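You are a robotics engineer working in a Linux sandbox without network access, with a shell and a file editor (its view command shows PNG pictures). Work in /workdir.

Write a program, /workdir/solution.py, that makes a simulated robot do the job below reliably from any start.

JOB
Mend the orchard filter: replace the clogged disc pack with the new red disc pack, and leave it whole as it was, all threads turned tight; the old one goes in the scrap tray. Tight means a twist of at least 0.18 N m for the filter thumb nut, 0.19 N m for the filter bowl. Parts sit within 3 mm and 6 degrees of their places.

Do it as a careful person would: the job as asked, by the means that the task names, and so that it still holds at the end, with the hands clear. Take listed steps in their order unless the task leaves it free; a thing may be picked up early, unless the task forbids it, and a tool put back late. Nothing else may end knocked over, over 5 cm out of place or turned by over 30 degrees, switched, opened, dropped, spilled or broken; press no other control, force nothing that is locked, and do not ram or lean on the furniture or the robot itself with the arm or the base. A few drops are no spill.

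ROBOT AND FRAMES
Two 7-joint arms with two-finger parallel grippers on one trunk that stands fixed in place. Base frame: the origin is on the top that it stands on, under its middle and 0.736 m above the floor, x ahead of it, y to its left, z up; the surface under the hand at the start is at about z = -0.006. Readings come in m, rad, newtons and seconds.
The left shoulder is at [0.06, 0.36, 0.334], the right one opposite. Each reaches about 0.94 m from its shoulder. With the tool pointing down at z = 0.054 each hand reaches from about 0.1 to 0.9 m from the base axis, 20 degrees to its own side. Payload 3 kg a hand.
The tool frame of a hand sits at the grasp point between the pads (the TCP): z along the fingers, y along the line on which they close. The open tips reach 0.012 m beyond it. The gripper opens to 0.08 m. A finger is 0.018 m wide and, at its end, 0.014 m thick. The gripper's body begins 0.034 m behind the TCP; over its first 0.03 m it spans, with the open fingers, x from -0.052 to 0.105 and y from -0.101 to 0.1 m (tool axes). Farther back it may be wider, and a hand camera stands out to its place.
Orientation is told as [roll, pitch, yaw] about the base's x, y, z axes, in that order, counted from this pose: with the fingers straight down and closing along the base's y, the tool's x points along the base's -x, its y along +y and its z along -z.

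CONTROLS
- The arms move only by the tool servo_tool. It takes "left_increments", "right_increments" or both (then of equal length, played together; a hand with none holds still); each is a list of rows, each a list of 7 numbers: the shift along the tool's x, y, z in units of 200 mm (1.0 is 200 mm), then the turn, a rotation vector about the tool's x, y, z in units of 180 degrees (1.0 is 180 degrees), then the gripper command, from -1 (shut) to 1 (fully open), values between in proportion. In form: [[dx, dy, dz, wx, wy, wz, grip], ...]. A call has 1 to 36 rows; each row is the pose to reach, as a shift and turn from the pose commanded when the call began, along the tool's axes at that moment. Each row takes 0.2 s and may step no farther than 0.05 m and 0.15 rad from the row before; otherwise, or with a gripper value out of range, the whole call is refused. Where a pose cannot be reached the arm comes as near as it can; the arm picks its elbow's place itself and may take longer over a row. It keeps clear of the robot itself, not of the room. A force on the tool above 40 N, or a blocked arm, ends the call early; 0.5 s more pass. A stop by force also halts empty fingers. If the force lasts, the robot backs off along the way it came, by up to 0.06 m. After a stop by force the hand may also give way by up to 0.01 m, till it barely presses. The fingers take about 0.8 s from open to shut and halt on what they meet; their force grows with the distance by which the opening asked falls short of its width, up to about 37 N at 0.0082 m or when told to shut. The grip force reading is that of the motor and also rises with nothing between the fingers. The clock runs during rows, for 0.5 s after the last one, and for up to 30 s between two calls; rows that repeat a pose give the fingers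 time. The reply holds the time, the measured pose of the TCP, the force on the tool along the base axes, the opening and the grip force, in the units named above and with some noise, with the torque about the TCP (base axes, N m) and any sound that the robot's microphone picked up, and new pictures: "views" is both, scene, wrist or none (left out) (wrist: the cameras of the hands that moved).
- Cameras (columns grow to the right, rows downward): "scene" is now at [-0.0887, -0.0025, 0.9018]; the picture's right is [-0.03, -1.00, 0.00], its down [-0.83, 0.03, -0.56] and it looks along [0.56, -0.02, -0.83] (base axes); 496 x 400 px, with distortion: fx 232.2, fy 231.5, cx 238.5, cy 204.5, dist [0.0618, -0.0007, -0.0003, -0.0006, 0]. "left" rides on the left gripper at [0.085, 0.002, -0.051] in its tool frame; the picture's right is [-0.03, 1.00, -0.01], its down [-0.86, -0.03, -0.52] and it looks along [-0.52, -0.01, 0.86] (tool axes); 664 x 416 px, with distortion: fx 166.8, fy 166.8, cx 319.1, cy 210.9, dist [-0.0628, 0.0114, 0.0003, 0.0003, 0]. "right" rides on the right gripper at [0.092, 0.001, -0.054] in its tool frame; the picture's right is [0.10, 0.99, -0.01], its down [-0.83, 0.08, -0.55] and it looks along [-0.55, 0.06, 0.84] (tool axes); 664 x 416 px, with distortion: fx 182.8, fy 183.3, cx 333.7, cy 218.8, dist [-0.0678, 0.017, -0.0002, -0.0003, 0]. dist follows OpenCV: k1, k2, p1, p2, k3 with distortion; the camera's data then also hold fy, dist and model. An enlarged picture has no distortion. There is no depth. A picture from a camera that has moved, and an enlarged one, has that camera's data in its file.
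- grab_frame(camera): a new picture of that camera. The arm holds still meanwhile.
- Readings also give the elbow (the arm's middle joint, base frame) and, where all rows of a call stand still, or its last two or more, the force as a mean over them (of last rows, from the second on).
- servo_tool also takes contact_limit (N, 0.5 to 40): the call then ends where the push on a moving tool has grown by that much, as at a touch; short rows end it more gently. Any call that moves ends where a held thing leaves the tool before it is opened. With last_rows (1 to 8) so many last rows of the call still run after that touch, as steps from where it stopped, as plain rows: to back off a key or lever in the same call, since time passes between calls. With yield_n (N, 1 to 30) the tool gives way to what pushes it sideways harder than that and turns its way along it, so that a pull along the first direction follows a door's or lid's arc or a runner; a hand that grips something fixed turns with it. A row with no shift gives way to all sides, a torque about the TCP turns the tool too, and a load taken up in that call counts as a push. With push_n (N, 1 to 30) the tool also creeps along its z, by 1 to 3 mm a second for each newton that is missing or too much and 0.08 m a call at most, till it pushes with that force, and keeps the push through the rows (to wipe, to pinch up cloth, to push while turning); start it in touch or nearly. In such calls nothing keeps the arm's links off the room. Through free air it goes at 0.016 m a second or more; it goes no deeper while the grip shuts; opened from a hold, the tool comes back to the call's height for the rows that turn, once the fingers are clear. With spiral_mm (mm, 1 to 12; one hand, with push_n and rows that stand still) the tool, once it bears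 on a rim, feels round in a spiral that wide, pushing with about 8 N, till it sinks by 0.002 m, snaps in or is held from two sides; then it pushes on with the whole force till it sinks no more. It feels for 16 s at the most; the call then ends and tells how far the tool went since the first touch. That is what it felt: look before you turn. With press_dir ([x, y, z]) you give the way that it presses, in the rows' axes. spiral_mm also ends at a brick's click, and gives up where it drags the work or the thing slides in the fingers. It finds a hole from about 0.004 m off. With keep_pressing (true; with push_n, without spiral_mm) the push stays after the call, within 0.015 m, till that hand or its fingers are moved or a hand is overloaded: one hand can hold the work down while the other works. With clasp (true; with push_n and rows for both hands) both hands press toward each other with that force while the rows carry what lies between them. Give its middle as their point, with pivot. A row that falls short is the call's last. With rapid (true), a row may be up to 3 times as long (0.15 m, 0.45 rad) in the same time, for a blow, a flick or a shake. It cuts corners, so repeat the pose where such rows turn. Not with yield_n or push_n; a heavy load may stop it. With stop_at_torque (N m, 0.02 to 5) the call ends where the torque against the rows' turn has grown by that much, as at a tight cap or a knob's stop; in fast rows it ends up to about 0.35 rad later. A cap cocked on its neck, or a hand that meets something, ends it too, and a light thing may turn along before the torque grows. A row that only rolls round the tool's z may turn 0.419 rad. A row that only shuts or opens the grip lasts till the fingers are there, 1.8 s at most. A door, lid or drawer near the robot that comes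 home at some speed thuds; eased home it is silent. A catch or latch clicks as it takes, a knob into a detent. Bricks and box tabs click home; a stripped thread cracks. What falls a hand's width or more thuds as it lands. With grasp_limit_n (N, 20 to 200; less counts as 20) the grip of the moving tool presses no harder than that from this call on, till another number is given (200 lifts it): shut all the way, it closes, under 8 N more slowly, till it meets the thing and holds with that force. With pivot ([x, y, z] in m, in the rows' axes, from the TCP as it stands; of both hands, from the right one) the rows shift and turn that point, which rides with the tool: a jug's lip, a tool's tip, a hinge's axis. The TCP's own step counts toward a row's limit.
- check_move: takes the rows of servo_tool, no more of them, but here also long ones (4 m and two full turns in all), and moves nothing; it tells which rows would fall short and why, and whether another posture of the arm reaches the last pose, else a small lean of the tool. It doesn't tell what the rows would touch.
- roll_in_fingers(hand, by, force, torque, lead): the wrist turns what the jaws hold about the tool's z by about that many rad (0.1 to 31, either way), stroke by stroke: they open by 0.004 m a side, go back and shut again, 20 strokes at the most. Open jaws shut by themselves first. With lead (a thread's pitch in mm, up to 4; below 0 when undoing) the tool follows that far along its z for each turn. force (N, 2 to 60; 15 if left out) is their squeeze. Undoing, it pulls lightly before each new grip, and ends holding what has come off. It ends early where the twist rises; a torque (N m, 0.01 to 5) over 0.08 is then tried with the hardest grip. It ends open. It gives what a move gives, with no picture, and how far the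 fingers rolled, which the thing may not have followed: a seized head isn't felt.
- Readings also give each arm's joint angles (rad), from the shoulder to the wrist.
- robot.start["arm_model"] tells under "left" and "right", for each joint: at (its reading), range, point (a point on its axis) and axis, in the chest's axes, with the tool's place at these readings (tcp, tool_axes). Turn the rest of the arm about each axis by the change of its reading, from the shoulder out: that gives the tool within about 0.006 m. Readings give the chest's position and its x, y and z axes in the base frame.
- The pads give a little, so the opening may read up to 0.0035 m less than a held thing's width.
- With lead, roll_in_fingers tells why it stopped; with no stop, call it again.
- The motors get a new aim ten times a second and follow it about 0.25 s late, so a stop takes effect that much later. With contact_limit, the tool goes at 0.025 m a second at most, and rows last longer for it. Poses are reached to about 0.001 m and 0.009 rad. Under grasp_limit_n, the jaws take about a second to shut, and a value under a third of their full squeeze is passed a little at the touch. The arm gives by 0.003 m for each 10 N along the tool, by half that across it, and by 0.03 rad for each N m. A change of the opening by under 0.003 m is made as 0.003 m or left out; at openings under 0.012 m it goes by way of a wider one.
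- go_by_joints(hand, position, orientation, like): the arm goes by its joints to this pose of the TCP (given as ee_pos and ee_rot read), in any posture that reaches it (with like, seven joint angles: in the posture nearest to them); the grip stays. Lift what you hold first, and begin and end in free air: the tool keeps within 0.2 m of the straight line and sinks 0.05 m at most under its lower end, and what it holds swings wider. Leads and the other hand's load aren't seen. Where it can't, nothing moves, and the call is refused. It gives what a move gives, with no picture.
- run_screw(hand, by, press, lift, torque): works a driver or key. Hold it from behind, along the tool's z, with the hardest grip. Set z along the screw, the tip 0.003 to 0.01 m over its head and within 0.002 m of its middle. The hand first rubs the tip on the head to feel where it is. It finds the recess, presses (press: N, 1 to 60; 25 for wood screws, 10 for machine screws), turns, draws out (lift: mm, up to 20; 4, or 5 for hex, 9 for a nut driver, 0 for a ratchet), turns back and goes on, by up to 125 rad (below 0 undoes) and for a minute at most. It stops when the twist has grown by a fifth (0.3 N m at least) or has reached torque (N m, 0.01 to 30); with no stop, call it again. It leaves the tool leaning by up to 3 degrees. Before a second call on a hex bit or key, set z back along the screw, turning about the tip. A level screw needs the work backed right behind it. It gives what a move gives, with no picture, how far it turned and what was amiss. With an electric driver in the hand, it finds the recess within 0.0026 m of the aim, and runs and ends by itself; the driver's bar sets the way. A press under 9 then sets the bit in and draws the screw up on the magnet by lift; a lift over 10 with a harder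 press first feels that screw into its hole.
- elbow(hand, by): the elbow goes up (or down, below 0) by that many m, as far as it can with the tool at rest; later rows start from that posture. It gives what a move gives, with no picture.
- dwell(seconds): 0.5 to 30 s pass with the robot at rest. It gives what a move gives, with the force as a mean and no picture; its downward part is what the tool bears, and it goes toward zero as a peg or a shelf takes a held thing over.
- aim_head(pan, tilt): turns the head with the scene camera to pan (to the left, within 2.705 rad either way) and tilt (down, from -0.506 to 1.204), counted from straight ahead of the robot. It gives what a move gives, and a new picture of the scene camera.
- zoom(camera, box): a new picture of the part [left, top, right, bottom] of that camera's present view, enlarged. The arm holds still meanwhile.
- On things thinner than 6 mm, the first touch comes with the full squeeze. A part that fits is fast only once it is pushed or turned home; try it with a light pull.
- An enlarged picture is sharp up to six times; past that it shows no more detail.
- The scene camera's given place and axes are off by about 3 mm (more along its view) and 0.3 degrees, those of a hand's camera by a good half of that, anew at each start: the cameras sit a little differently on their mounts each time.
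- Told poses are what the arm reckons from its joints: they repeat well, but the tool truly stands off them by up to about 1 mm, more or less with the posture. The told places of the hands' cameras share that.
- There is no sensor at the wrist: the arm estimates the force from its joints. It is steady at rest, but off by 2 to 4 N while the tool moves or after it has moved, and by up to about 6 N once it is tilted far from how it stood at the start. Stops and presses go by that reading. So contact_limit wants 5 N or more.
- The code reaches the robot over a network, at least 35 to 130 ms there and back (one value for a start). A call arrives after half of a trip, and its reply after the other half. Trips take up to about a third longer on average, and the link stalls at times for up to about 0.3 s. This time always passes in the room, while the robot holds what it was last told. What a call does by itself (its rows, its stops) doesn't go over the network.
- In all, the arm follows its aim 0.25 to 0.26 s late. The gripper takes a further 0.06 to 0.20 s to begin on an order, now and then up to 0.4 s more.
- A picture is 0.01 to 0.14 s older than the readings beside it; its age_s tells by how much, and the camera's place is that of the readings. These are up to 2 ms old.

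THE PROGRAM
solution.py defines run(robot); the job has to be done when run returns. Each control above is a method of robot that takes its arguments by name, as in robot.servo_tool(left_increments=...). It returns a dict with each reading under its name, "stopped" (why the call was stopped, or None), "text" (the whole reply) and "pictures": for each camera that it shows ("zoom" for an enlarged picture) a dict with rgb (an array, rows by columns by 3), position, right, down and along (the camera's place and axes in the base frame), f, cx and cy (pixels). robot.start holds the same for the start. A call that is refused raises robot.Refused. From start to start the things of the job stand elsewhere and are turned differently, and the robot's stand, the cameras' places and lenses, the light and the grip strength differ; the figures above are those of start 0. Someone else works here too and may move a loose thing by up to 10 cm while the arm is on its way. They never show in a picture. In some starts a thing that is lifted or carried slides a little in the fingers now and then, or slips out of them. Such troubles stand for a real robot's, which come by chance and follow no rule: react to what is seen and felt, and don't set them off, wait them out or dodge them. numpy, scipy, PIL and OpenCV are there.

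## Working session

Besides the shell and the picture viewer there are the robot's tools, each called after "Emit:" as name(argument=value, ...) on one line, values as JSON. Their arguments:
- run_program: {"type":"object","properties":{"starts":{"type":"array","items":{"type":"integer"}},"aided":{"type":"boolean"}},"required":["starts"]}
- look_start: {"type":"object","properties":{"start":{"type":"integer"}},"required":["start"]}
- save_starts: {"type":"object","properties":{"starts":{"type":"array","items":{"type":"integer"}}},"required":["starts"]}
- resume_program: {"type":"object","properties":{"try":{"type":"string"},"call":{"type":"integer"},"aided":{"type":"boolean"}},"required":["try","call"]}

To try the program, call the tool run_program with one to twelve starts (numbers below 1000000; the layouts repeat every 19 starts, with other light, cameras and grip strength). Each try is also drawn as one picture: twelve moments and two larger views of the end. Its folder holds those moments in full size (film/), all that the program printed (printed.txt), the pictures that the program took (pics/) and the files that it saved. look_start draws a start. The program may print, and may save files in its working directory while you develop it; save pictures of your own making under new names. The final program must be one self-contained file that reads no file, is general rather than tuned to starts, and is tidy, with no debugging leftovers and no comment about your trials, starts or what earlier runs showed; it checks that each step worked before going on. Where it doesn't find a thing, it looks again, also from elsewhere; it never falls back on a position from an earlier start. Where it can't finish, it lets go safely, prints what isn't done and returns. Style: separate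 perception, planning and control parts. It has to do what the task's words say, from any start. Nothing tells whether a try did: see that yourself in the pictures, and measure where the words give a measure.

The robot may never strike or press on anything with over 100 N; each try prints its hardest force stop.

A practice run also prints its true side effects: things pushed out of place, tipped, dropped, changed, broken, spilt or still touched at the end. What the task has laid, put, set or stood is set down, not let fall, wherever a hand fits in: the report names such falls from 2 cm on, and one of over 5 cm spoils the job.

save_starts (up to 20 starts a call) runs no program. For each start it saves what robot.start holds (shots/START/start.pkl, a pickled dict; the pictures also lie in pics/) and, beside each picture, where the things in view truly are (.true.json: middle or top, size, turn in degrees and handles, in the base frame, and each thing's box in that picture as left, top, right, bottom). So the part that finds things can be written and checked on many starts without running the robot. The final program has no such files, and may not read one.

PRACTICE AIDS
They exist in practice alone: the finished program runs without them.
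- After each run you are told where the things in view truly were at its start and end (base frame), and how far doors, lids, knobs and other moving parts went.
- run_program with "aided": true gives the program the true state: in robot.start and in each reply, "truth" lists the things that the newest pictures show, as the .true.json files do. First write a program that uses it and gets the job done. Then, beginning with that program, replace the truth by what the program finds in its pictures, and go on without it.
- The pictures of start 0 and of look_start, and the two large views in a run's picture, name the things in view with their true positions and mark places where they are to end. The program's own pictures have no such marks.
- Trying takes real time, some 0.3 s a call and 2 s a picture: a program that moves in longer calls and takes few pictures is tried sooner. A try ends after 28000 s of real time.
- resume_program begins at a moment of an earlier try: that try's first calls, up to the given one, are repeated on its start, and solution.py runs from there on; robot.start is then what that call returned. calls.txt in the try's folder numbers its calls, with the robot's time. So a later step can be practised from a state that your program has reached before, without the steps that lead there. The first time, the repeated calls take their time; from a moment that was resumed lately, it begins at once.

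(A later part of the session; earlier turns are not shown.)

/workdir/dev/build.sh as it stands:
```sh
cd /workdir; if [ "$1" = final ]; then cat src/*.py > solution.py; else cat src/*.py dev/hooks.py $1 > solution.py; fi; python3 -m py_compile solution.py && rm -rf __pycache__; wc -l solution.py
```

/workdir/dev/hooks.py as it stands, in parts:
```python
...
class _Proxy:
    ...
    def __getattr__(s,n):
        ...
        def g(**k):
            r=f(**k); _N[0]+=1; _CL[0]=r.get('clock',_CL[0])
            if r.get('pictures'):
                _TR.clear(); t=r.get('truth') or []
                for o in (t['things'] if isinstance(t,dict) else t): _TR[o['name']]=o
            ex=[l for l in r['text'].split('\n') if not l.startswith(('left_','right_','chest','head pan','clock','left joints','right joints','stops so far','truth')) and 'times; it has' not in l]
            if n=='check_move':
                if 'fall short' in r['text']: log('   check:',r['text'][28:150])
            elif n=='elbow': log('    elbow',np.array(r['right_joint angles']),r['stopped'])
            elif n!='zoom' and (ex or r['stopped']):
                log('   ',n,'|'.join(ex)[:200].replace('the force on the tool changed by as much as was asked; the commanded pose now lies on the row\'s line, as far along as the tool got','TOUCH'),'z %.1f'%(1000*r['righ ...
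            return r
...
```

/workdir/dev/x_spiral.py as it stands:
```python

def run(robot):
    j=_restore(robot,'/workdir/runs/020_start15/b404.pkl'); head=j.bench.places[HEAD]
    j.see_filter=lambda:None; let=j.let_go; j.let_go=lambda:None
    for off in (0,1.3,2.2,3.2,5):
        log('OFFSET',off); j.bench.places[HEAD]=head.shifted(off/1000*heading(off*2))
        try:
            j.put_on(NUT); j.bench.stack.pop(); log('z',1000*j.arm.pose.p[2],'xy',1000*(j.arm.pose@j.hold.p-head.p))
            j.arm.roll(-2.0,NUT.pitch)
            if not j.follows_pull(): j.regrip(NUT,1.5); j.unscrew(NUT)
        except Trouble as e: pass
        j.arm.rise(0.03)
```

Emit:
resume_program(try="020_start15", call=404, aided=true)

```text
start 15: the program crashed; ended at 567 s after 2 calls; force stops 0; side effects: filter nut is still touched; picture: runs/021_start15/film.png
truly, at the start (base frame, m): filter head middle [0.406, 0.083, 0.075], turned 162.0 degrees; red disc pack middle [0.534, -0.085, 0.015], turned 133.0 degrees; yellow disc pack middle [0.406, 0.083, 0.097], turned 162.0 degrees; blue disc pack middle [0.406, 0.083, 0.119], turned 162.0 degrees; filter collar middle [0.406, 0.083, 0.135], turned 162.0 degrees; filter thumb nut middle [0.406, 0.083, 0.15], turned 82.0 degrees; filter bowl middle [0.406, 0.083, 0.122], turned 162.0 degrees; clogged disc pack middle [0.406, 0.083, 0.075], turned 162.0 degrees; filter scrap top [0.149, 0.143, 0.0], turned 128.0 degrees; filter spares board middle [0.569, -0.088, 0.005], turned -162.0 degrees; orchard filter leaflet middle [0.26, -0.235, 0.129], turned 133.0 degrees
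truly, at the end (base frame, m): filter head middle [0.406, 0.083, 0.075], turned 162.0 degrees; red disc pack middle [0.406, 0.083, 0.075], turned -77.0 degrees; yellow disc pack middle [0.406, 0.083, 0.097], turned 161.0 degrees; blue disc pack middle [0.406, 0.083, 0.119], turned -152.0 degrees; filter collar middle [0.406, 0.083, 0.135], turned 147.0 degrees; filter thumb nut middle [0.558, 0.038, 0.055], turned -151.0 degrees; filter bowl middle [0.76, -0.22, 0.066], turned -36.0 degrees; clogged disc pack middle [0.167, 0.137, 0.011], turned 56.0 degrees; filter scrap top [0.149, 0.143, 0.0], turned 128.0 degrees; filter spares board middle [0.569, -0.088, 0.005], turned -162.0 degrees; orchard filter leaflet middle [0.26, -0.235, 0.129], turned 133.0 degrees; scrap tray middle [0.149, 0.143, 0.011], turned 128.0 degrees
Traceback (most recent call last):
  File "solution.py", line 1505, in run
    j=_restore(robot,'/workdir/runs/020_start15/b404.pkl'); head=j.bench.places[HEAD]
  File "solution.py", line 1496, in _restore
    r=_Proxy(robot); st=dict(r.dwell(seconds=0.5)); st['pictures']={c:r.grab_frame(camera=c)['pictures'][c] for c in ('scene','right')}; r.start=st
                                                                      ~~~~~~~~~~~~^^^^^^^^^^
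  File "solution.py", line 1429, in g
    log('   ',n,'|'.join(ex)[:200].replace('the force on the tool changed by as much as was asked; the commanded pose now lies on the row\'s line, as far along as the tool got','TOUCH'),'z %.1f'%(1000*r['right_ee_pos'][2]),'F',np.array(r['right_wrist_force']),'Tz',r['right_torque'][2],'w',r['right_grip_width'])
                                                                                                                                                                                                         ~^^^^^^^^^^^^^^^^
KeyError: 'right_ee_pos'
```

```bash
cd /workdir && grep -v -E "find_held|   at |put_on" runs/021_start15/dev.log | cut -c1-290
```

```text
(no output)
```

```bash
cd /workdir && sed -i "s/elif n!='zoom' and/elif n not in('zoom','grab_frame') and/" dev/hooks.py && sh dev/build.sh dev/x_spiral.py
```

```text
1514 solution.py
```

Emit:
resume_program(try="020_start15", call=404, aided=true)

```text
start 15: the program ran to its end; ended at 686 s after 80 calls; force stops 0; side effects: filter nut is still touched; picture: runs/022_start15/film.png
truly, at the start (base frame, m): filter head middle [0.406, 0.083, 0.075], turned 162.0 degrees; red disc pack middle [0.534, -0.085, 0.015], turned 133.0 degrees; yellow disc pack middle [0.406, 0.083, 0.097], turned 162.0 degrees; blue disc pack middle [0.406, 0.083, 0.119], turned 162.0 degrees; filter collar middle [0.406, 0.083, 0.135], turned 162.0 degrees; filter thumb nut middle [0.406, 0.083, 0.15], turned 82.0 degrees; filter bowl middle [0.406, 0.083, 0.122], turned 162.0 degrees; clogged disc pack middle [0.406, 0.083, 0.075], turned 162.0 degrees; filter scrap top [0.149, 0.143, 0.0], turned 128.0 degrees; filter spares board middle [0.569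, -0.088, 0.005], turned -162.0 degrees; orchard filter leaflet middle [0.26, -0.235, 0.129], turned 133.0 degrees
truly, at the end (base frame, m): filter head middle [0.406, 0.083, 0.075], turned 162.0 degrees; red disc pack middle [0.406, 0.082, 0.075], turned -77.0 degrees; yellow disc pack middle [0.406, 0.082, 0.097], turned 161.0 degrees; blue disc pack middle [0.406, 0.083, 0.119], turned -152.0 degrees; filter collar middle [0.406, 0.083, 0.135], turned 148.0 degrees; filter thumb nut middle [0.405, 0.083, 0.193], turned -16.0 degrees; clogged disc pack middle [0.167, 0.137, 0.011], turned 56.0 degrees; filter scrap top [0.149, 0.143, 0.0], turned 128.0 degrees; filter spares board middle [0.569, -0.088, 0.005], turned -162.0 degrees; scrap tray middle [0.149, 0.143, 0.011], turned 128.0 degrees; orchard filter leaflet middle [0.26, -0.235, 0.129], turned 133.0 degrees
```

```bash
cd /workdir && grep -v -E "find_held|   at |put_on" runs/022_start15/dev.log | cut -c1-290
```

```text
[3 567] OFFSET 0
[10 578]     servo_tool stopped in row 8 (right hand): TOUCH z 162.4 F [ 3.5  1.  -1.4] Tz 0.2 w 0.0291
[12 582]     servo_tool stopped in row 2 (right hand): TOUCH z 162.1 F [ 6.9  0.7 -2.5] Tz -0.09 w 0.0291
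[13 582] z 162.1 xy [  1.5   0.1 158.8]
[16 586] OFFSET 1.3
[27 598]     servo_tool stopped in row 7 (right hand): TOUCH z 166.8 F [ 2.3 -0.1  1.4] Tz 0.2 w 0.0291
[28 604]     servo_tool the right tool went since the first touch: [0.0009, -0.0004, -0.0039]|stopped in row 2 (right hand): it sank and bears again, or is held from two sides; the commanded pose is now the measured one z 162.4 F [ 0.8 -0.9  1.5] Tz -0.02 w 0.0291
[30 608]     servo_tool stopped in row 2 (right hand): TOUCH z 162.1 F [ 0.5 -1.  -1.9] Tz -0.07 w 0.0291
[31 609] z 162.20000000000002 xy [  1.8   0.7 158.8]
[34 613] OFFSET 2.2
[41 621]     servo_tool stopped in row 6 (right hand): TOUCH z 167.8 F [-0.7 -3.4 -1.2] Tz -0.06 w 0.0291
[42 625]     servo_tool the right tool went since the first touch: [0.0019, 0.002, -0.0052]|stopped in row 2 (right hand): it sank and bears again, or is held from two sides; the commanded pose is now the measured one z 162.6 F [ 1.7 -2.9 -1.6] Tz -0.02 w 0.0291
[44 629]     servo_tool stopped in row 2 (right hand): TOUCH z 162.3 F [ 0.7 -1.2 -0.5] Tz 0.07 w 0.0291
[45 630] z 162.3 xy [  1.5   0.1 158.8]
[48 634] OFFSET 3.2
[55 642]     servo_tool stopped in row 6 (right hand): TOUCH z 166.7 F [-0.4 -2.9  0.5] Tz 0.15 w 0.0291
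[56 648]     servo_tool the right tool went since the first touch: [-0.0014, -0.0007, -0.0044]|stopped in row 2 (right hand): it sank and bears again, or is held from two sides; the commanded pose is now the measured one z 162.5 F [-0.3 -0.4 -1.3] Tz 0.19 w 0.0288
[58 652]     servo_tool stopped in row 2 (right hand): TOUCH z 162.2 F [ 2.5 -1.9  0. ] Tz 0.06 w 0.0285
[59 652] z 162.20000000000002 xy [  1.3   0.  158.8]
[62 656] OFFSET 5
[73 667]     servo_tool stopped in row 5 (right hand): TOUCH z 167.5 F [ 0.2 -2.7 -1.1] Tz -0.04 w 0.0285
[74 677]     servo_tool the right tool went since the first touch: [0.0047, 0.0031, -0.0053]|stopped in row 2 (right hand): it sank and bears again, or is held from two sides; the commanded pose is now the measured one z 162.1 F [ 0.9 -0.7 -0.5] Tz 0.1 w 0.0282
[76 681]     servo_tool stopped in row 2 (right hand): TOUCH z 161.8 F [ 1.5 -1.1  0. ] Tz 0.09 w 0.0282
[77 682] z 161.8 xy [  1.6   0.4 158.5]
```

```bash
cd /workdir && sh dev/build.sh && cat > dev/summ.sh <<'E'
cd /workdir/runs; for d in $1_start*; do echo "== $d $(grep -h 'mean twist' $d/dev.log | awk '{if($7<3) b=$5; else printf "%.2f(gf %s) ", $5-b, $7}')"; grep -h -E "TROUBLE|NONE|heard|Traceback|Error|slid|force on the tool rose" $d/dev.log | cut -c1-170 | head -${2:-8}; done
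E
```

```text
1502 solution.py
```

Emit:
run_program(starts=[4,5,6,7,8,9,10,11,12,13,14,16], aided=true)

```text
start 4: the program ran to its end; ended at 374 s after 269 calls; force stops 0; side effects: filter red is still touched; picture: runs/023_start4/film.png
truly, at the start (base frame, m): filter head middle [0.592, -0.045, 0.071], turned 101.0 degrees; red disc pack middle [0.506, -0.27, 0.01], turned 92.0 degrees; yellow disc pack middle [0.592, -0.045, 0.094], turned 101.0 degrees; blue disc pack middle [0.592, -0.045, 0.116], turned 101.0 degrees; filter collar middle [0.592, -0.045, 0.132], turned 101.0 degrees; filter thumb nut middle [0.592, -0.045, 0.146], turned -54.0 degrees; filter bowl middle [0.592, -0.045, 0.119], turned 101.0 degrees; clogged disc pack middle [0.592, -0.045, 0.072], turned 101.0 degrees; filter scrap top [0.461, 0.184, -0.003], turned 111.0 degrees; filter spares board middle [0.587, -0.242, 0.002], turned 144.0 degrees
truly, at the end (base frame, m): filter head middle [0.592, -0.045, 0.071], turned 101.0 degrees; red disc pack middle [0.55, -0.003, 0.186], turned 172.0 degrees; yellow disc pack middle [0.401, -0.32, 0.004], turned -9.0 degrees; blue disc pack middle [0.46, -0.18, 0.004], turned 56.0 degrees; filter collar middle [0.418, 0.039, -0.002], turned 116.0 degrees; filter thumb nut middle [0.459, -0.08, 0.001], turned -100.0 degrees; filter bowl middle [0.681, -0.481, 0.063], turned -155.0 degrees; clogged disc pack middle [0.45, 0.176, 0.008], turned 146.0 degrees; filter scrap top [0.461, 0.184, -0.003], turned 111.0 degrees; scrap tray middle [0.461, 0.184, 0.008], turned 111.0 degrees; filter spares board middle [0.587, -0.242, 0.002], turned 144.0 degrees; orchard filter leaflet middle [0.216, -0.068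, 0.126], turned 97.0 degrees
CRASH lution.py", line 1460, in g
    elif name=='find_spindle': info=f'off {1000*(r.p-a[1])}'+(f" ERR {1000*(r.p-_TR['filter head']['centre'])[:2]}" if 'filter head' in _TR else '')
                                                 ~~~^~~~~
TypeError: unsupported operand type(s) for -: 'float' and 'Pose'

start 5: the program ran to its end; ended at 325 s after 204 calls; force stops 0; side effects: filter red is still touched; picture: runs/023_start5/film.png
truly, at the start (base frame, m): filter head middle [0.564, -0.106, 0.076], turned 100.0 degrees; red disc pack middle [0.602, -0.323, 0.017], turned 100.0 degrees; yellow disc pack middle [0.564, -0.106, 0.099], turned 100.0 degrees; blue disc pack middle [0.564, -0.106, 0.121], turned 100.0 degrees; filter collar middle [0.564, -0.106, 0.137], turned 100.0 degrees; filter thumb nut middle [0.564, -0.106, 0.152], turned -41.0 degrees; filter bowl middle [0.564, -0.106, 0.126], turned 84.0 degrees; clogged disc pack middle [0.564, -0.106, 0.077], turned 100.0 degrees; filter scrap top [0.489, 0.185, 0.002], turned 99.0 degrees; filter spares board middle [0.58, -0.386, 0.007], turned 72.0 degrees; scrap tray middle [0.489, 0.185, 0.013], turned 99.0 degrees
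truly, at the end (base frame, m): filter head middle [0.564, -0.106, 0.076], turned 100.0 degrees; red disc pack middle [0.534, -0.052, 0.191], turned 130.0 degrees; yellow disc pack middle [0.462, -0.319, 0.009], turned -19.0 degrees; blue disc pack middle [0.461, 0.062, 0.009], turned 175.0 degrees; filter collar middle [0.662, -0.238, 0.003], turned 169.0 degrees; filter thumb nut middle [0.561, 0.082, 0.006], turned 65.0 degrees; filter bowl middle [0.219, 0.202, 0.067], turned 41.0 degrees; clogged disc pack middle [0.47, 0.183, 0.013], turned 161.0 degrees; filter scrap top [0.489, 0.185, 0.002], turned 99.0 degrees; scrap tray middle [0.489, 0.185, 0.013], turned 99.0 degrees; orchard filter leaflet middle [0.239, -0.102, 0.13], turned 106.0 degrees; filter spares board middle [0.58, -0.386, 0.007], turned 72.0 degrees
CRASH lution.py", line 1460, in g
    elif name=='find_spindle': info=f'off {1000*(r.p-a[1])}'+(f" ERR {1000*(r.p-_TR['filter head']['centre'])[:2]}" if 'filter head' in _TR else '')
                                                 ~~~^~~~~
TypeError: unsupported operand type(s) for -: 'float' and 'Pose'

start 6: the program ran to its end; ended at 368 s after 229 calls; force stops 0; side effects: filter red is still touched; picture: runs/023_start6/film.png
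truly, at the start (base frame, m): filter head middle [0.401, -0.093, 0.071], turned 106.0 degrees; red disc pack middle [0.557, -0.252, 0.004], turned 118.0 degrees; yellow disc pack middle [0.401, -0.093, 0.094], turned 106.0 degrees; blue disc pack middle [0.401, -0.093, 0.116], turned 106.0 degrees; filter collar middle [0.401, -0.093, 0.132], turned 106.0 degrees; filter thumb nut middle [0.401, -0.093, 0.146], turned 104.0 degrees; filter bowl middle [0.401, -0.093, 0.119], turned 106.0 degrees; clogged disc pack middle [0.401, -0.093, 0.072], turned 106.0 degrees; filter scrap top [0.395, 0.149, -0.003], turned 103.0 degrees; filter spares board middle [0.508, -0.336, 0.002], turned 122.0 degrees; scrap tray middle [0.395, 0.149, 0.008], turned 103.0 degrees
truly, at the end (base frame, m): filter head middle [0.401, -0.093, 0.071], turned 106.0 degrees; red disc pack middle [0.417, -0.035, 0.186], turned 163.0 degrees; yellow disc pack middle [0.4, -0.259, 0.004], turned 2.0 degrees; blue disc pack middle [0.581, -0.139, 0.004], turned -149.0 degrees; filter collar middle [0.52, 0.06, -0.002], turned -104.0 degrees; filter thumb nut middle [0.56, -0.039, 0.001], turned -155.0 degrees; filter bowl middle [0.681, -0.5, 0.063], turned 0.0 degrees; clogged disc pack middle [0.405, 0.154, 0.008], turned 30.0 degrees; filter scrap top [0.395, 0.149, -0.003], turned 103.0 degrees; orchard filter leaflet middle [0.202, -0.079, 0.126], turned 103.0 degrees; scrap tray middle [0.395, 0.149, 0.008], turned 103.0 degrees; filter spares board middle [0.508, -0.336, 0.002], turned 122.0 degrees
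CRASH lution.py", line 1460, in g
    elif name=='find_spindle': info=f'off {1000*(r.p-a[1])}'+(f" ERR {1000*(r.p-_TR['filter head']['centre'])[:2]}" if 'filter head' in _TR else '')
                                                 ~~~^~~~~
TypeError: unsupported operand type(s) for -: 'float' and 'Pose'

start 7: the program ran to its end; ended at 366 s after 231 calls; force stops 0; side effects: filter red is still touched; picture: runs/023_start7/film.png
truly, at the start (base frame, m): filter head middle [0.501, -0.052, 0.07], turned 102.0 degrees; red disc pack middle [0.545, -0.268, 0.01], turned 102.0 degrees; yellow disc pack middle [0.501, -0.052, 0.092], turned 102.0 degrees; blue disc pack middle [0.501, -0.052, 0.114], turned 102.0 degrees; filter collar middle [0.501, -0.052, 0.13], turned 102.0 degrees; filter thumb nut middle [0.501, -0.052, 0.143], turned 102.0 degrees; filter bowl middle [0.501, -0.052, 0.117], turned 102.0 degrees; clogged disc pack middle [0.501, -0.052, 0.07], turned 102.0 degrees; filter scrap top [0.499, 0.159, -0.005], turned 89.0 degrees; scrap tray middle [0.499, 0.159, 0.006], turned 89.0 degrees; filter spares board middle [0.493, -0.28, 0.0], turned 108.0 degrees; orchard filter leaflet middle [0.246, -0.138, 0.124], turned 110.0 degrees
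truly, at the end (base frame, m): filter head middle [0.501, -0.052, 0.07], turned 102.0 degrees; red disc pack middle [0.47, -0.001, 0.184], turned -124.0 degrees; yellow disc pack middle [0.659, -0.36, 0.002], turned 72.0 degrees; blue disc pack middle [0.64, -0.041, 0.002], turned -124.0 degrees; filter collar middle [0.601, 0.059, -0.004], turned 56.0 degrees; filter thumb nut middle [0.64, -0.181, -0.001], turned 83.0 degrees; filter bowl middle [0.22, 0.2, 0.061], turned 0.0 degrees; clogged disc pack middle [0.491, 0.155, 0.006], turned 162.0 degrees; filter scrap top [0.499, 0.159, -0.005], turned 89.0 degrees; scrap tray middle [0.499, 0.159, 0.006], turned 89.0 degrees; orchard filter leaflet middle [0.246, -0.138, 0.124], turned 110.0 degrees; filter spares board middle [0.493, -0.28, 0.0], turned 108.0 degrees
CRASH lution.py", line 1460, in g
    elif name=='find_spindle': info=f'off {1000*(r.p-a[1])}'+(f" ERR {1000*(r.p-_TR['filter head']['centre'])[:2]}" if 'filter head' in _TR else '')
                                                 ~~~^~~~~
TypeError: unsupported operand type(s) for -: 'float' and 'Pose'

start 8: the program ran to its end; ended at 362 s after 231 calls; force stops 0; side effects: filter red is still touched; picture: runs/023_start8/film.png
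truly, at the start (base frame, m): filter head middle [0.477, -0.162, 0.069], turned 67.0 degrees; red disc pack middle [0.499, -0.391, 0.007], turned 79.0 degrees; yellow disc pack middle [0.477, -0.162, 0.092], turned 67.0 degrees; blue disc pack middle [0.477, -0.162, 0.114], turned 67.0 degrees; filter collar middle [0.477, -0.162, 0.13], turned 67.0 degrees; filter thumb nut middle [0.477, -0.162, 0.142], turned 67.0 degrees; filter bowl middle [0.477, -0.162, 0.119], turned -12.0 degrees; clogged disc pack middle [0.477, -0.162, 0.07], turned 67.0 degrees; filter scrap top [0.507, 0.128, -0.005], turned 90.0 degrees; filter spares board middle [0.578, -0.371, 0.0], turned 131.0 degrees; scrap tray middle [0.507, 0.128, 0.006], turned 90.0 degrees; orchard filter leaflet middle [0.239, -0.078, 0.123], turned 93.0 degrees
truly, at the end (base frame, m): filter head middle [0.477, -0.162, 0.069], turned 67.0 degrees; red disc pack middle [0.476, -0.102, 0.184], turned 130.0 degrees; yellow disc pack middle [0.4, -0.36, 0.002], turned 8.0 degrees; blue disc pack middle [0.639, -0.1, 0.002], turned -143.0 degrees; filter collar middle [0.619, 0.0, -0.004], turned 67.0 degrees; filter thumb nut middle [0.619, -0.199, -0.001], turned -158.0 degrees; filter bowl middle [0.619, -0.639, 0.06], turned -73.0 degrees; clogged disc pack middle [0.493, 0.126, 0.006], turned 158.0 degrees; filter scrap top [0.507, 0.128, -0.005], turned 90.0 degrees; orchard filter leaflet middle [0.239, -0.078, 0.123], turned 93.0 degrees; scrap tray middle [0.507, 0.128, 0.006], turned 90.0 degrees; filter spares board middle [0.578, -0.371, 0.0], turned 131.0 degrees
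Trying again, since the red disc pack is not where it was.
CRASH lution.py", line 1460, in g
    elif name=='find_spindle': info=f'off {1000*(r.p-a[1])}'+(f" ERR {1000*(r.p-_TR['filter head']['centre'])[:2]}" if 'filter head' in _TR else '')
                                                 ~~~^~~~~
TypeError: unsupported operand type(s) for -: 'float' and 'Pose'

start 9: the program ran to its end; ended at 367 s after 222 calls; force stops 0; side effects: filter red is still touched; picture: runs/023_start9/film.png
truly, at the start (base frame, m): filter head middle [0.472, 0.09, 0.078], turned 157.0 degrees; red disc pack middle [0.607, -0.072, 0.019], turned 152.0 degrees; yellow disc pack middle [0.472, 0.09, 0.101], turned 157.0 degrees; blue disc pack middle [0.472, 0.09, 0.123], turned 157.0 degrees; filter collar middle [0.472, 0.09, 0.139], turned 157.0 degrees; filter thumb nut middle [0.472, 0.09, 0.152], turned -74.0 degrees; filter bowl middle [0.472, 0.09, 0.127], turned -43.0 degrees; clogged disc pack middle [0.472, 0.09, 0.079], turned 157.0 degrees; filter scrap top [0.193, 0.159, 0.004], turned 131.0 degrees; filter spares board middle [0.645, -0.101, 0.009], turned 170.0 degrees
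truly, at the end (base frame, m): filter head middle [0.472, 0.09, 0.078], turned 157.0 degrees; red disc pack middle [0.422, 0.12, 0.191], turned 167.0 degrees; yellow disc pack middle [0.46, -0.139, 0.011], turned 68.0 degrees; blue disc pack middle [0.38, 0.0, 0.011], turned 171.0 degrees; filter collar middle [0.48, -0.04, 0.005], turned -158.0 degrees; filter thumb nut middle [0.32, 0.221, 0.008], turned 168.0 degrees; filter bowl middle [0.78, -0.26, 0.069], turned 168.0 degrees; clogged disc pack middle [0.199, 0.161, 0.015], turned 37.0 degrees; filter scrap top [0.193, 0.159, 0.004], turned 131.0 degrees; scrap tray middle [0.193, 0.159, 0.015], turned 131.0 degrees; filter spares board middle [0.645, -0.101, 0.009], turned 170.0 degrees; orchard filter leaflet middle [0.229, -0.246, 0.132], turned 141.0 degrees
CRASH lution.py", line 1460, in g
    elif name=='find_spindle': info=f'off {1000*(r.p-a[1])}'+(f" ERR {1000*(r.p-_TR['filter head']['centre'])[:2]}" if 'filter head' in _TR else '')
                                                 ~~~^~~~~
TypeError: unsupported operand type(s) for -: 'float' and 'Pose'

start 10: the program ran to its end; ended at 366 s after 225 calls; force stops 0; side effects: filter red is still touched; picture: runs/023_start10/film.png
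truly, at the start (base frame, m): filter head middle [0.455, -0.114, 0.074], turned 75.0 degrees; red disc pack middle [0.505, -0.363, 0.015], turned 86.0 degrees; yellow disc pack middle [0.455, -0.114, 0.097], turned 75.0 degrees; blue disc pack middle [0.455, -0.114, 0.119], turned 75.0 degrees; filter collar middle [0.455, -0.114, 0.135], turned 75.0 degrees; filter thumb nut middle [0.455, -0.114, 0.148], turned 75.0 degrees; filter bowl middle [0.455, -0.114, 0.123], turned -119.0 degrees; clogged disc pack middle [0.455, -0.114, 0.075], turned 75.0 degrees; filter scrap top [0.492, 0.155, 0.0], turned 91.0 degrees; scrap tray middle [0.492, 0.155, 0.011], turned 91.0 degrees; filter spares board middle [0.486, -0.302, 0.005], turned 88.0 degrees
truly, at the end (base frame, m): filter head middle [0.455, -0.114, 0.074], turned 75.0 degrees; red disc pack middle [0.454, -0.054, 0.189], turned 86.0 degrees; yellow disc pack middle [0.361, -0.361, 0.007], turned -15.0 degrees; blue disc pack middle [0.6, -0.18, 0.007], turned 106.0 degrees; filter collar middle [0.599, 0.02, 0.001], turned -149.0 degrees; filter thumb nut middle [0.6, -0.08, 0.004], turned -173.0 degrees; filter bowl middle [0.542, -0.64, 0.066], turned 127.0 degrees; clogged disc pack middle [0.477, 0.153, 0.011], turned 165.0 degrees; filter scrap top [0.492, 0.155, 0.0], turned 91.0 degrees; orchard filter leaflet middle [0.192, -0.085, 0.129], turned 90.0 degrees; scrap tray middle [0.492, 0.155, 0.011], turned 91.0 degrees; filter spares board middle [0.486, -0.302, 0.005], turned 88.0 degrees
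CRASH lution.py", line 1460, in g
    elif name=='find_spindle': info=f'off {1000*(r.p-a[1])}'+(f" ERR {1000*(r.p-_TR['filter head']['centre'])[:2]}" if 'filter head' in _TR else '')
                                                 ~~~^~~~~
TypeError: unsupported operand type(s) for -: 'float' and 'Pose'

start 11: the program ran to its end; ended at 396 s after 254 calls; force stops 0; side effects: filter red is still touched; picture: runs/023_start11/film.png
truly, at the start (base frame, m): filter head middle [0.556, 0.053, 0.069], turned 126.0 degrees; red disc pack middle [0.601, -0.172, 0.007], turned 118.0 degrees; yellow disc pack middle [0.556, 0.053, 0.092], turned 126.0 degrees; blue disc pack middle [0.556, 0.053, 0.114], turned 126.0 degrees; filter collar middle [0.556, 0.053, 0.13], turned 126.0 degrees; filter thumb nut middle [0.556, 0.053, 0.143], turned 126.0 degrees; filter bowl middle [0.556, 0.053, 0.117], turned -115.0 degrees; clogged disc pack middle [0.556, 0.053, 0.07], turned 126.0 degrees; filter scrap top [0.423, 0.282, -0.005], turned 106.0 degrees; scrap tray middle [0.423, 0.282, 0.006], turned 106.0 degrees; filter spares board middle [0.531, -0.224, 0.0], turned 89.0 degrees
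truly, at the end (base frame, m): filter head middle [0.556, 0.053, 0.069], turned 126.0 degrees; red disc pack middle [0.526, 0.105, 0.183], turned 29.0 degrees; yellow disc pack middle [0.42, -0.179, 0.002], turned 8.0 degrees; blue disc pack middle [0.38, 0.14, 0.002], turned -159.0 degrees; filter collar middle [0.42, 0.02, -0.004], turned 141.0 degrees; filter thumb nut middle [0.46, -0.06, -0.001], turned -35.0 degrees; filter bowl middle [0.68, -0.441, 0.06], turned 45.0 degrees; clogged disc pack middle [0.412, 0.277, 0.006], turned 157.0 degrees; filter scrap top [0.423, 0.282, -0.005], turned 106.0 degrees; scrap tray middle [0.423, 0.282, 0.006], turned 106.0 degrees; orchard filter leaflet middle [0.215, -0.081, 0.123], turned 106.0 degrees; filter spares board middle [0.531, -0.224, 0.0], turned 89.0 degrees
CRASH lution.py", line 1460, in g
    elif name=='find_spindle': info=f'off {1000*(r.p-a[1])}'+(f" ERR {1000*(r.p-_TR['filter head']['centre'])[:2]}" if 'filter head' in _TR else '')
                                                 ~~~^~~~~
TypeError: unsupported operand type(s) for -: 'float' and 'Pose'

start 12: the program ran to its end; ended at 100 s after 66 calls; force stops 0; side effects: none; picture: runs/023_start12/film.png
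truly, at the start (base frame, m): filter head middle [0.328, -0.057, 0.076], turned 131.0 degrees; red disc pack middle [0.542, -0.136, 0.017], turned 141.0 degrees; yellow disc pack middle [0.328, -0.057, 0.099], turned 131.0 degrees; blue disc pack middle [0.328, -0.057, 0.121], turned 131.0 degrees; filter collar middle [0.328, -0.057, 0.137], turned 131.0 degrees; filter thumb nut middle [0.328, -0.057, 0.151], turned -79.0 degrees; filter bowl middle [0.328, -0.057, 0.126], turned 57.0 degrees; clogged disc pack middle [0.328, -0.057, 0.077], turned 131.0 degrees; filter scrap top [0.194, 0.13, 0.002], turned 152.0 degrees; filter spares board middle [0.56, -0.077, 0.007], turned 180.0 degrees; orchard filter leaflet middle [0.2, -0.205, 0.131], turned 142.0 degrees; orange t-shirt middle [0.558, -0.506, 0.036], its own corners (two of the hem, then the upper outer ends) [[0.598, -0.452, 0.006], [0.566, -0.499, 0.006], [0.462, -0.473, 0.005], [0.652, -0.51, 0.005]], the middle of its top edge [0.485, -0.58, 0.006], 21% lying open
truly, at the end (base frame, m): filter head middle [0.328, -0.057, 0.076], turned 131.0 degrees; red disc pack middle [0.542, -0.136, 0.017], turned 141.0 degrees; yellow disc pack middle [0.328, -0.057, 0.099], turned 131.0 degrees; blue disc pack middle [0.328, -0.057, 0.121], turned 131.0 degrees; filter collar middle [0.328, -0.057, 0.137], turned 131.0 degrees; filter thumb nut middle [0.328, -0.057, 0.151], turned -79.0 degrees; filter bowl middle [0.328, -0.057, 0.126], turned 57.0 degrees; clogged disc pack middle [0.328, -0.057, 0.077], turned 131.0 degrees; filter scrap top [0.194, 0.13, 0.002], turned 152.0 degrees
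Trying again, since the arm has no room to get there.
Trying again, since the arm has no room to get there.
Trying again, since the arm has no room to get there.
Trying again, since the arm has no room to get there.
Trying again, since the arm has no room to get there.
The filter is not mended: could not find the filter and the tray, since the arm has no room to get there.
Trying again, since the arm has no room to get there.
Trying again, since the arm has no room to get there.
Trying again, since the arm has no room to get there.
The hand is not clear, since the arm was held up.

start 13: the program ran to its end; ended at 348 s after 211 calls; force stops 0; side effects: filter red is still touched; picture: runs/023_start13/film.png
truly, at the start (base frame, m): filter head middle [0.411, -0.013, 0.076], turned 150.0 degrees; red disc pack middle [0.516, -0.211, 0.017], turned 134.0 degrees; yellow disc pack middle [0.411, -0.013, 0.099], turned 150.0 degrees; blue disc pack middle [0.411, -0.013, 0.121], turned 150.0 degrees; filter collar middle [0.411, -0.013, 0.137], turned 150.0 degrees; filter thumb nut middle [0.411, -0.013, 0.151], turned -159.0 degrees; filter bowl middle [0.411, -0.013, 0.125], turned 38.0 degrees; clogged disc pack middle [0.411, -0.013, 0.077], turned 150.0 degrees; filter scrap top [0.292, 0.162, 0.002], turned 125.0 degrees; filter spares board middle [0.566, -0.225, 0.007], turned 171.0 degrees; scrap tray middle [0.292, 0.162, 0.013], turned 125.0 degrees
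truly, at the end (base frame, m): filter head middle [0.411, -0.013, 0.076], turned 150.0 degrees; red disc pack middle [0.381, 0.039, 0.191], turned -106.0 degrees; yellow disc pack middle [0.42, -0.2, 0.009], turned 90.0 degrees; blue disc pack middle [0.56, 0.04, 0.009], turned 165.0 degrees; filter collar middle [0.44, 0.121, 0.003], turned 135.0 degrees; filter thumb nut middle [0.58, -0.06, 0.006], turned -33.0 degrees; filter bowl middle [0.76, -0.341, 0.067], turned -48.0 degrees; clogged disc pack middle [0.299, 0.17, 0.013], turned 60.0 degrees; filter scrap top [0.292, 0.162, 0.002], turned 125.0 degrees; scrap tray middle [0.292, 0.162, 0.013], turned 125.0 degrees; orchard filter leaflet middle [0.205, -0.202, 0.13], turned 130.0 degrees; filter spares board middle [0.566, -0.225, 0.007], turned 171.0 degrees
CRASH lution.py", line 1460, in g
    elif name=='find_spindle': info=f'off {1000*(r.p-a[1])}'+(f" ERR {1000*(r.p-_TR['filter head']['centre'])[:2]}" if 'filter head' in _TR else '')
                                                 ~~~^~~~~
TypeError: unsupported operand type(s) for -: 'float' and 'Pose'

start 14: the program ran to its end; ended at 367 s after 233 calls; force stops 0; side effects: filter red is still touched; picture: runs/023_start14/film.png
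truly, at the start (base frame, m): filter head middle [0.476, -0.082, 0.074], turned 119.0 degrees; red disc pack middle [0.581, -0.275, 0.015], turned 119.0 degrees; yellow disc pack middle [0.476, -0.082, 0.097], turned 119.0 degrees; blue disc pack middle [0.476, -0.082, 0.119], turned 119.0 degrees; filter collar middle [0.476, -0.082, 0.135], turned 119.0 degrees; filter thumb nut middle [0.476, -0.082, 0.148], turned 119.0 degrees; filter bowl middle [0.476, -0.082, 0.124], turned 105.0 degrees; clogged disc pack middle [0.476, -0.082, 0.075], turned 119.0 degrees; filter scrap top [0.421, 0.192, 0.0], turned 113.0 degrees; scrap tray middle [0.421, 0.192, 0.011], turned 113.0 degrees; filter spares board middle [0.54, -0.289, 0.005], turned 138.0 degrees
truly, at the end (base frame, m): filter head middle [0.476, -0.082, 0.074], turned 119.0 degrees; red disc pack middle [0.46, -0.024, 0.189], turned -121.0 degrees; yellow disc pack middle [0.46, -0.359, 0.007], turned 45.0 degrees; blue disc pack middle [0.539, 0.121, 0.007], turned -105.0 degrees; filter collar middle [0.64, -0.119, 0.001], turned 134.0 degrees; filter thumb nut middle [0.6, 0.042, 0.004], turned 96.0 degrees; filter bowl middle [0.66, -0.539, 0.065], turned 12.0 degrees; clogged disc pack middle [0.41, 0.185, 0.011], turned -136.0 degrees; filter scrap top [0.421, 0.192, 0.0], turned 113.0 degrees; orchard filter leaflet middle [0.223, -0.071, 0.129], turned 107.0 degrees; scrap tray middle [0.421, 0.192, 0.011], turned 113.0 degrees; filter spares board middle [0.54, -0.289, 0.005], turned 138.0 degrees
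Trying again, since a part slipped out of the fingers.
CRASH lution.py", line 1460, in g
    elif name=='find_spindle': info=f'off {1000*(r.p-a[1])}'+(f" ERR {1000*(r.p-_TR['filter head']['centre'])[:2]}" if 'filter head' in _TR else '')
                                                 ~~~^~~~~
TypeError: unsupported operand type(s) for -: 'float' and 'Pose'

start 16: the program ran to its end; ended at 392 s after 256 calls; force stops 0; side effects: filter red is still touched; picture: runs/023_start16/film.png
truly, at the start (base frame, m): filter head middle [0.415, -0.022, 0.077], turned 124.0 degrees; red disc pack middle [0.614, -0.109, 0.016], turned 155.0 degrees; yellow disc pack middle [0.415, -0.022, 0.099], turned 124.0 degrees; blue disc pack middle [0.415, -0.022, 0.121], turned 124.0 degrees; filter collar middle [0.415, -0.022, 0.137], turned 124.0 degrees; filter thumb nut middle [0.415, -0.022, 0.151], turned -138.0 degrees; filter bowl middle [0.415, -0.022, 0.124], turned 124.0 degrees; clogged disc pack middle [0.415, -0.022, 0.077], turned 124.0 degrees; filter scrap top [0.195, 0.214, 0.002], turned 160.0 degrees; filter spares board middle [0.603, -0.187, 0.007], turned 92.0 degrees; orange t-shirt middle [0.555, -0.532, 0.036], its own corners (two of the hem, then the upper outer ends) [[0.599, -0.481, 0.006], [0.564, -0.525, 0.006], [0.462, -0.493, 0.005], [0.649, -0.543, 0.005]], the middle of its top edge [0.478, -0.602, 0.006], 21% lying open; small wash basket middle [0.545, -0.528, 0.031], turned 138.0 degrees
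truly, at the end (base frame, m): filter head middle [0.415, -0.022, 0.077], turned 124.0 degrees; red disc pack middle [0.385, 0.031, 0.191], turned 165.0 degrees; yellow disc pack middle [0.239, 0.001, 0.009], turned 64.0 degrees; blue disc pack middle [0.46, 0.12, 0.009], turned 109.0 degrees; filter collar middle [0.56, 0.001, 0.003], turned 139.0 degrees; filter thumb nut middle [0.36, 0.181, 0.006], turned -124.0 degrees; filter bowl middle [0.779, -0.319, 0.068], turned 68.0 degrees; clogged disc pack middle [0.195, 0.21, 0.013], turned 2.0 degrees; filter scrap top [0.195, 0.214, 0.002], turned 160.0 degrees; orchard filter leaflet middle [0.239, -0.211, 0.131], turned 139.0 degrees; scrap tray middle [0.195, 0.214, 0.013], turned 160.0 degrees; filter spares board middle [0.603, -0.187, 0.007], turned 92.0 degrees
CRASH lution.py", line 1460, in g
    elif name=='find_spindle': info=f'off {1000*(r.p-a[1])}'+(f" ERR {1000*(r.p-_TR['filter head']['centre'])[:2]}" if 'filter head' in _TR else '')
                                                 ~~~^~~~~
TypeError: unsupported operand type(s) for -: 'float' and 'Pose'
```

```bash
cd /workdir; sh dev/summ.sh 023
```

```text
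== 023_start10 
[225 366] Traceback (most recent call last):
TypeError: unsupported operand type(s) for -: 'float' and 'Pose'
== 023_start11 
[254 396] Traceback (most recent call last):
TypeError: unsupported operand type(s) for -: 'float' and 'Pose'
== 023_start12 
[18 30] TROUBLE the arm has no room to get there
[25 43] TROUBLE the arm has no room to get there
[32 55] TROUBLE the arm has no room to get there
[39 68] TROUBLE the arm has no room to get there
[46 80] TROUBLE the arm has no room to get there
[53 93] TROUBLE the arm has no room to get there
[56 94] TROUBLE the arm has no room to get there
[59 96] TROUBLE the arm has no room to get there
== 023_start13 
[211 348] Traceback (most recent call last):
TypeError: unsupported operand type(s) for -: 'float' and 'Pose'
== 023_start14 
[157 259] TROUBLE a part slipped out of the fingers
[233 367] Traceback (most recent call last):
TypeError: unsupported operand type(s) for -: 'float' and 'Pose'
== 023_start16 
[256 392] Traceback (most recent call last):
TypeError: unsupported operand type(s) for -: 'float' and 'Pose'
== 023_start4 
[269 374] Traceback (most recent call last):
TypeError: unsupported operand type(s) for -: 'float' and 'Pose'
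== 023_start5 
[204 325] Traceback (most recent call last):
TypeError: unsupported operand type(s) for -: 'float' and 'Pose'
== 023_start6 
[229 368] Traceback (most recent call last):
TypeError: unsupported operand type(s) for -: 'float' and 'Pose'
== 023_start7 
[231 366] Traceback (most recent call last):
TypeError: unsupported operand type(s) for -: 'float' and 'Pose'
== 023_start8 
[199 330]    find_loose red disc pack [0.31] NONE 0.9s
[199 330] TROUBLE the red disc pack is not where it was
[205 335]    find_loose red disc pack [0.21] NONE 0.7s
[231 362] Traceback (most recent call last):
TypeError: unsupported operand type(s) for -: 'float' and 'Pose'
== 023_start9 
[222 366] Traceback (most recent call last):
TypeError: unsupported operand type(s) for -: 'float' and 'Pose'
```

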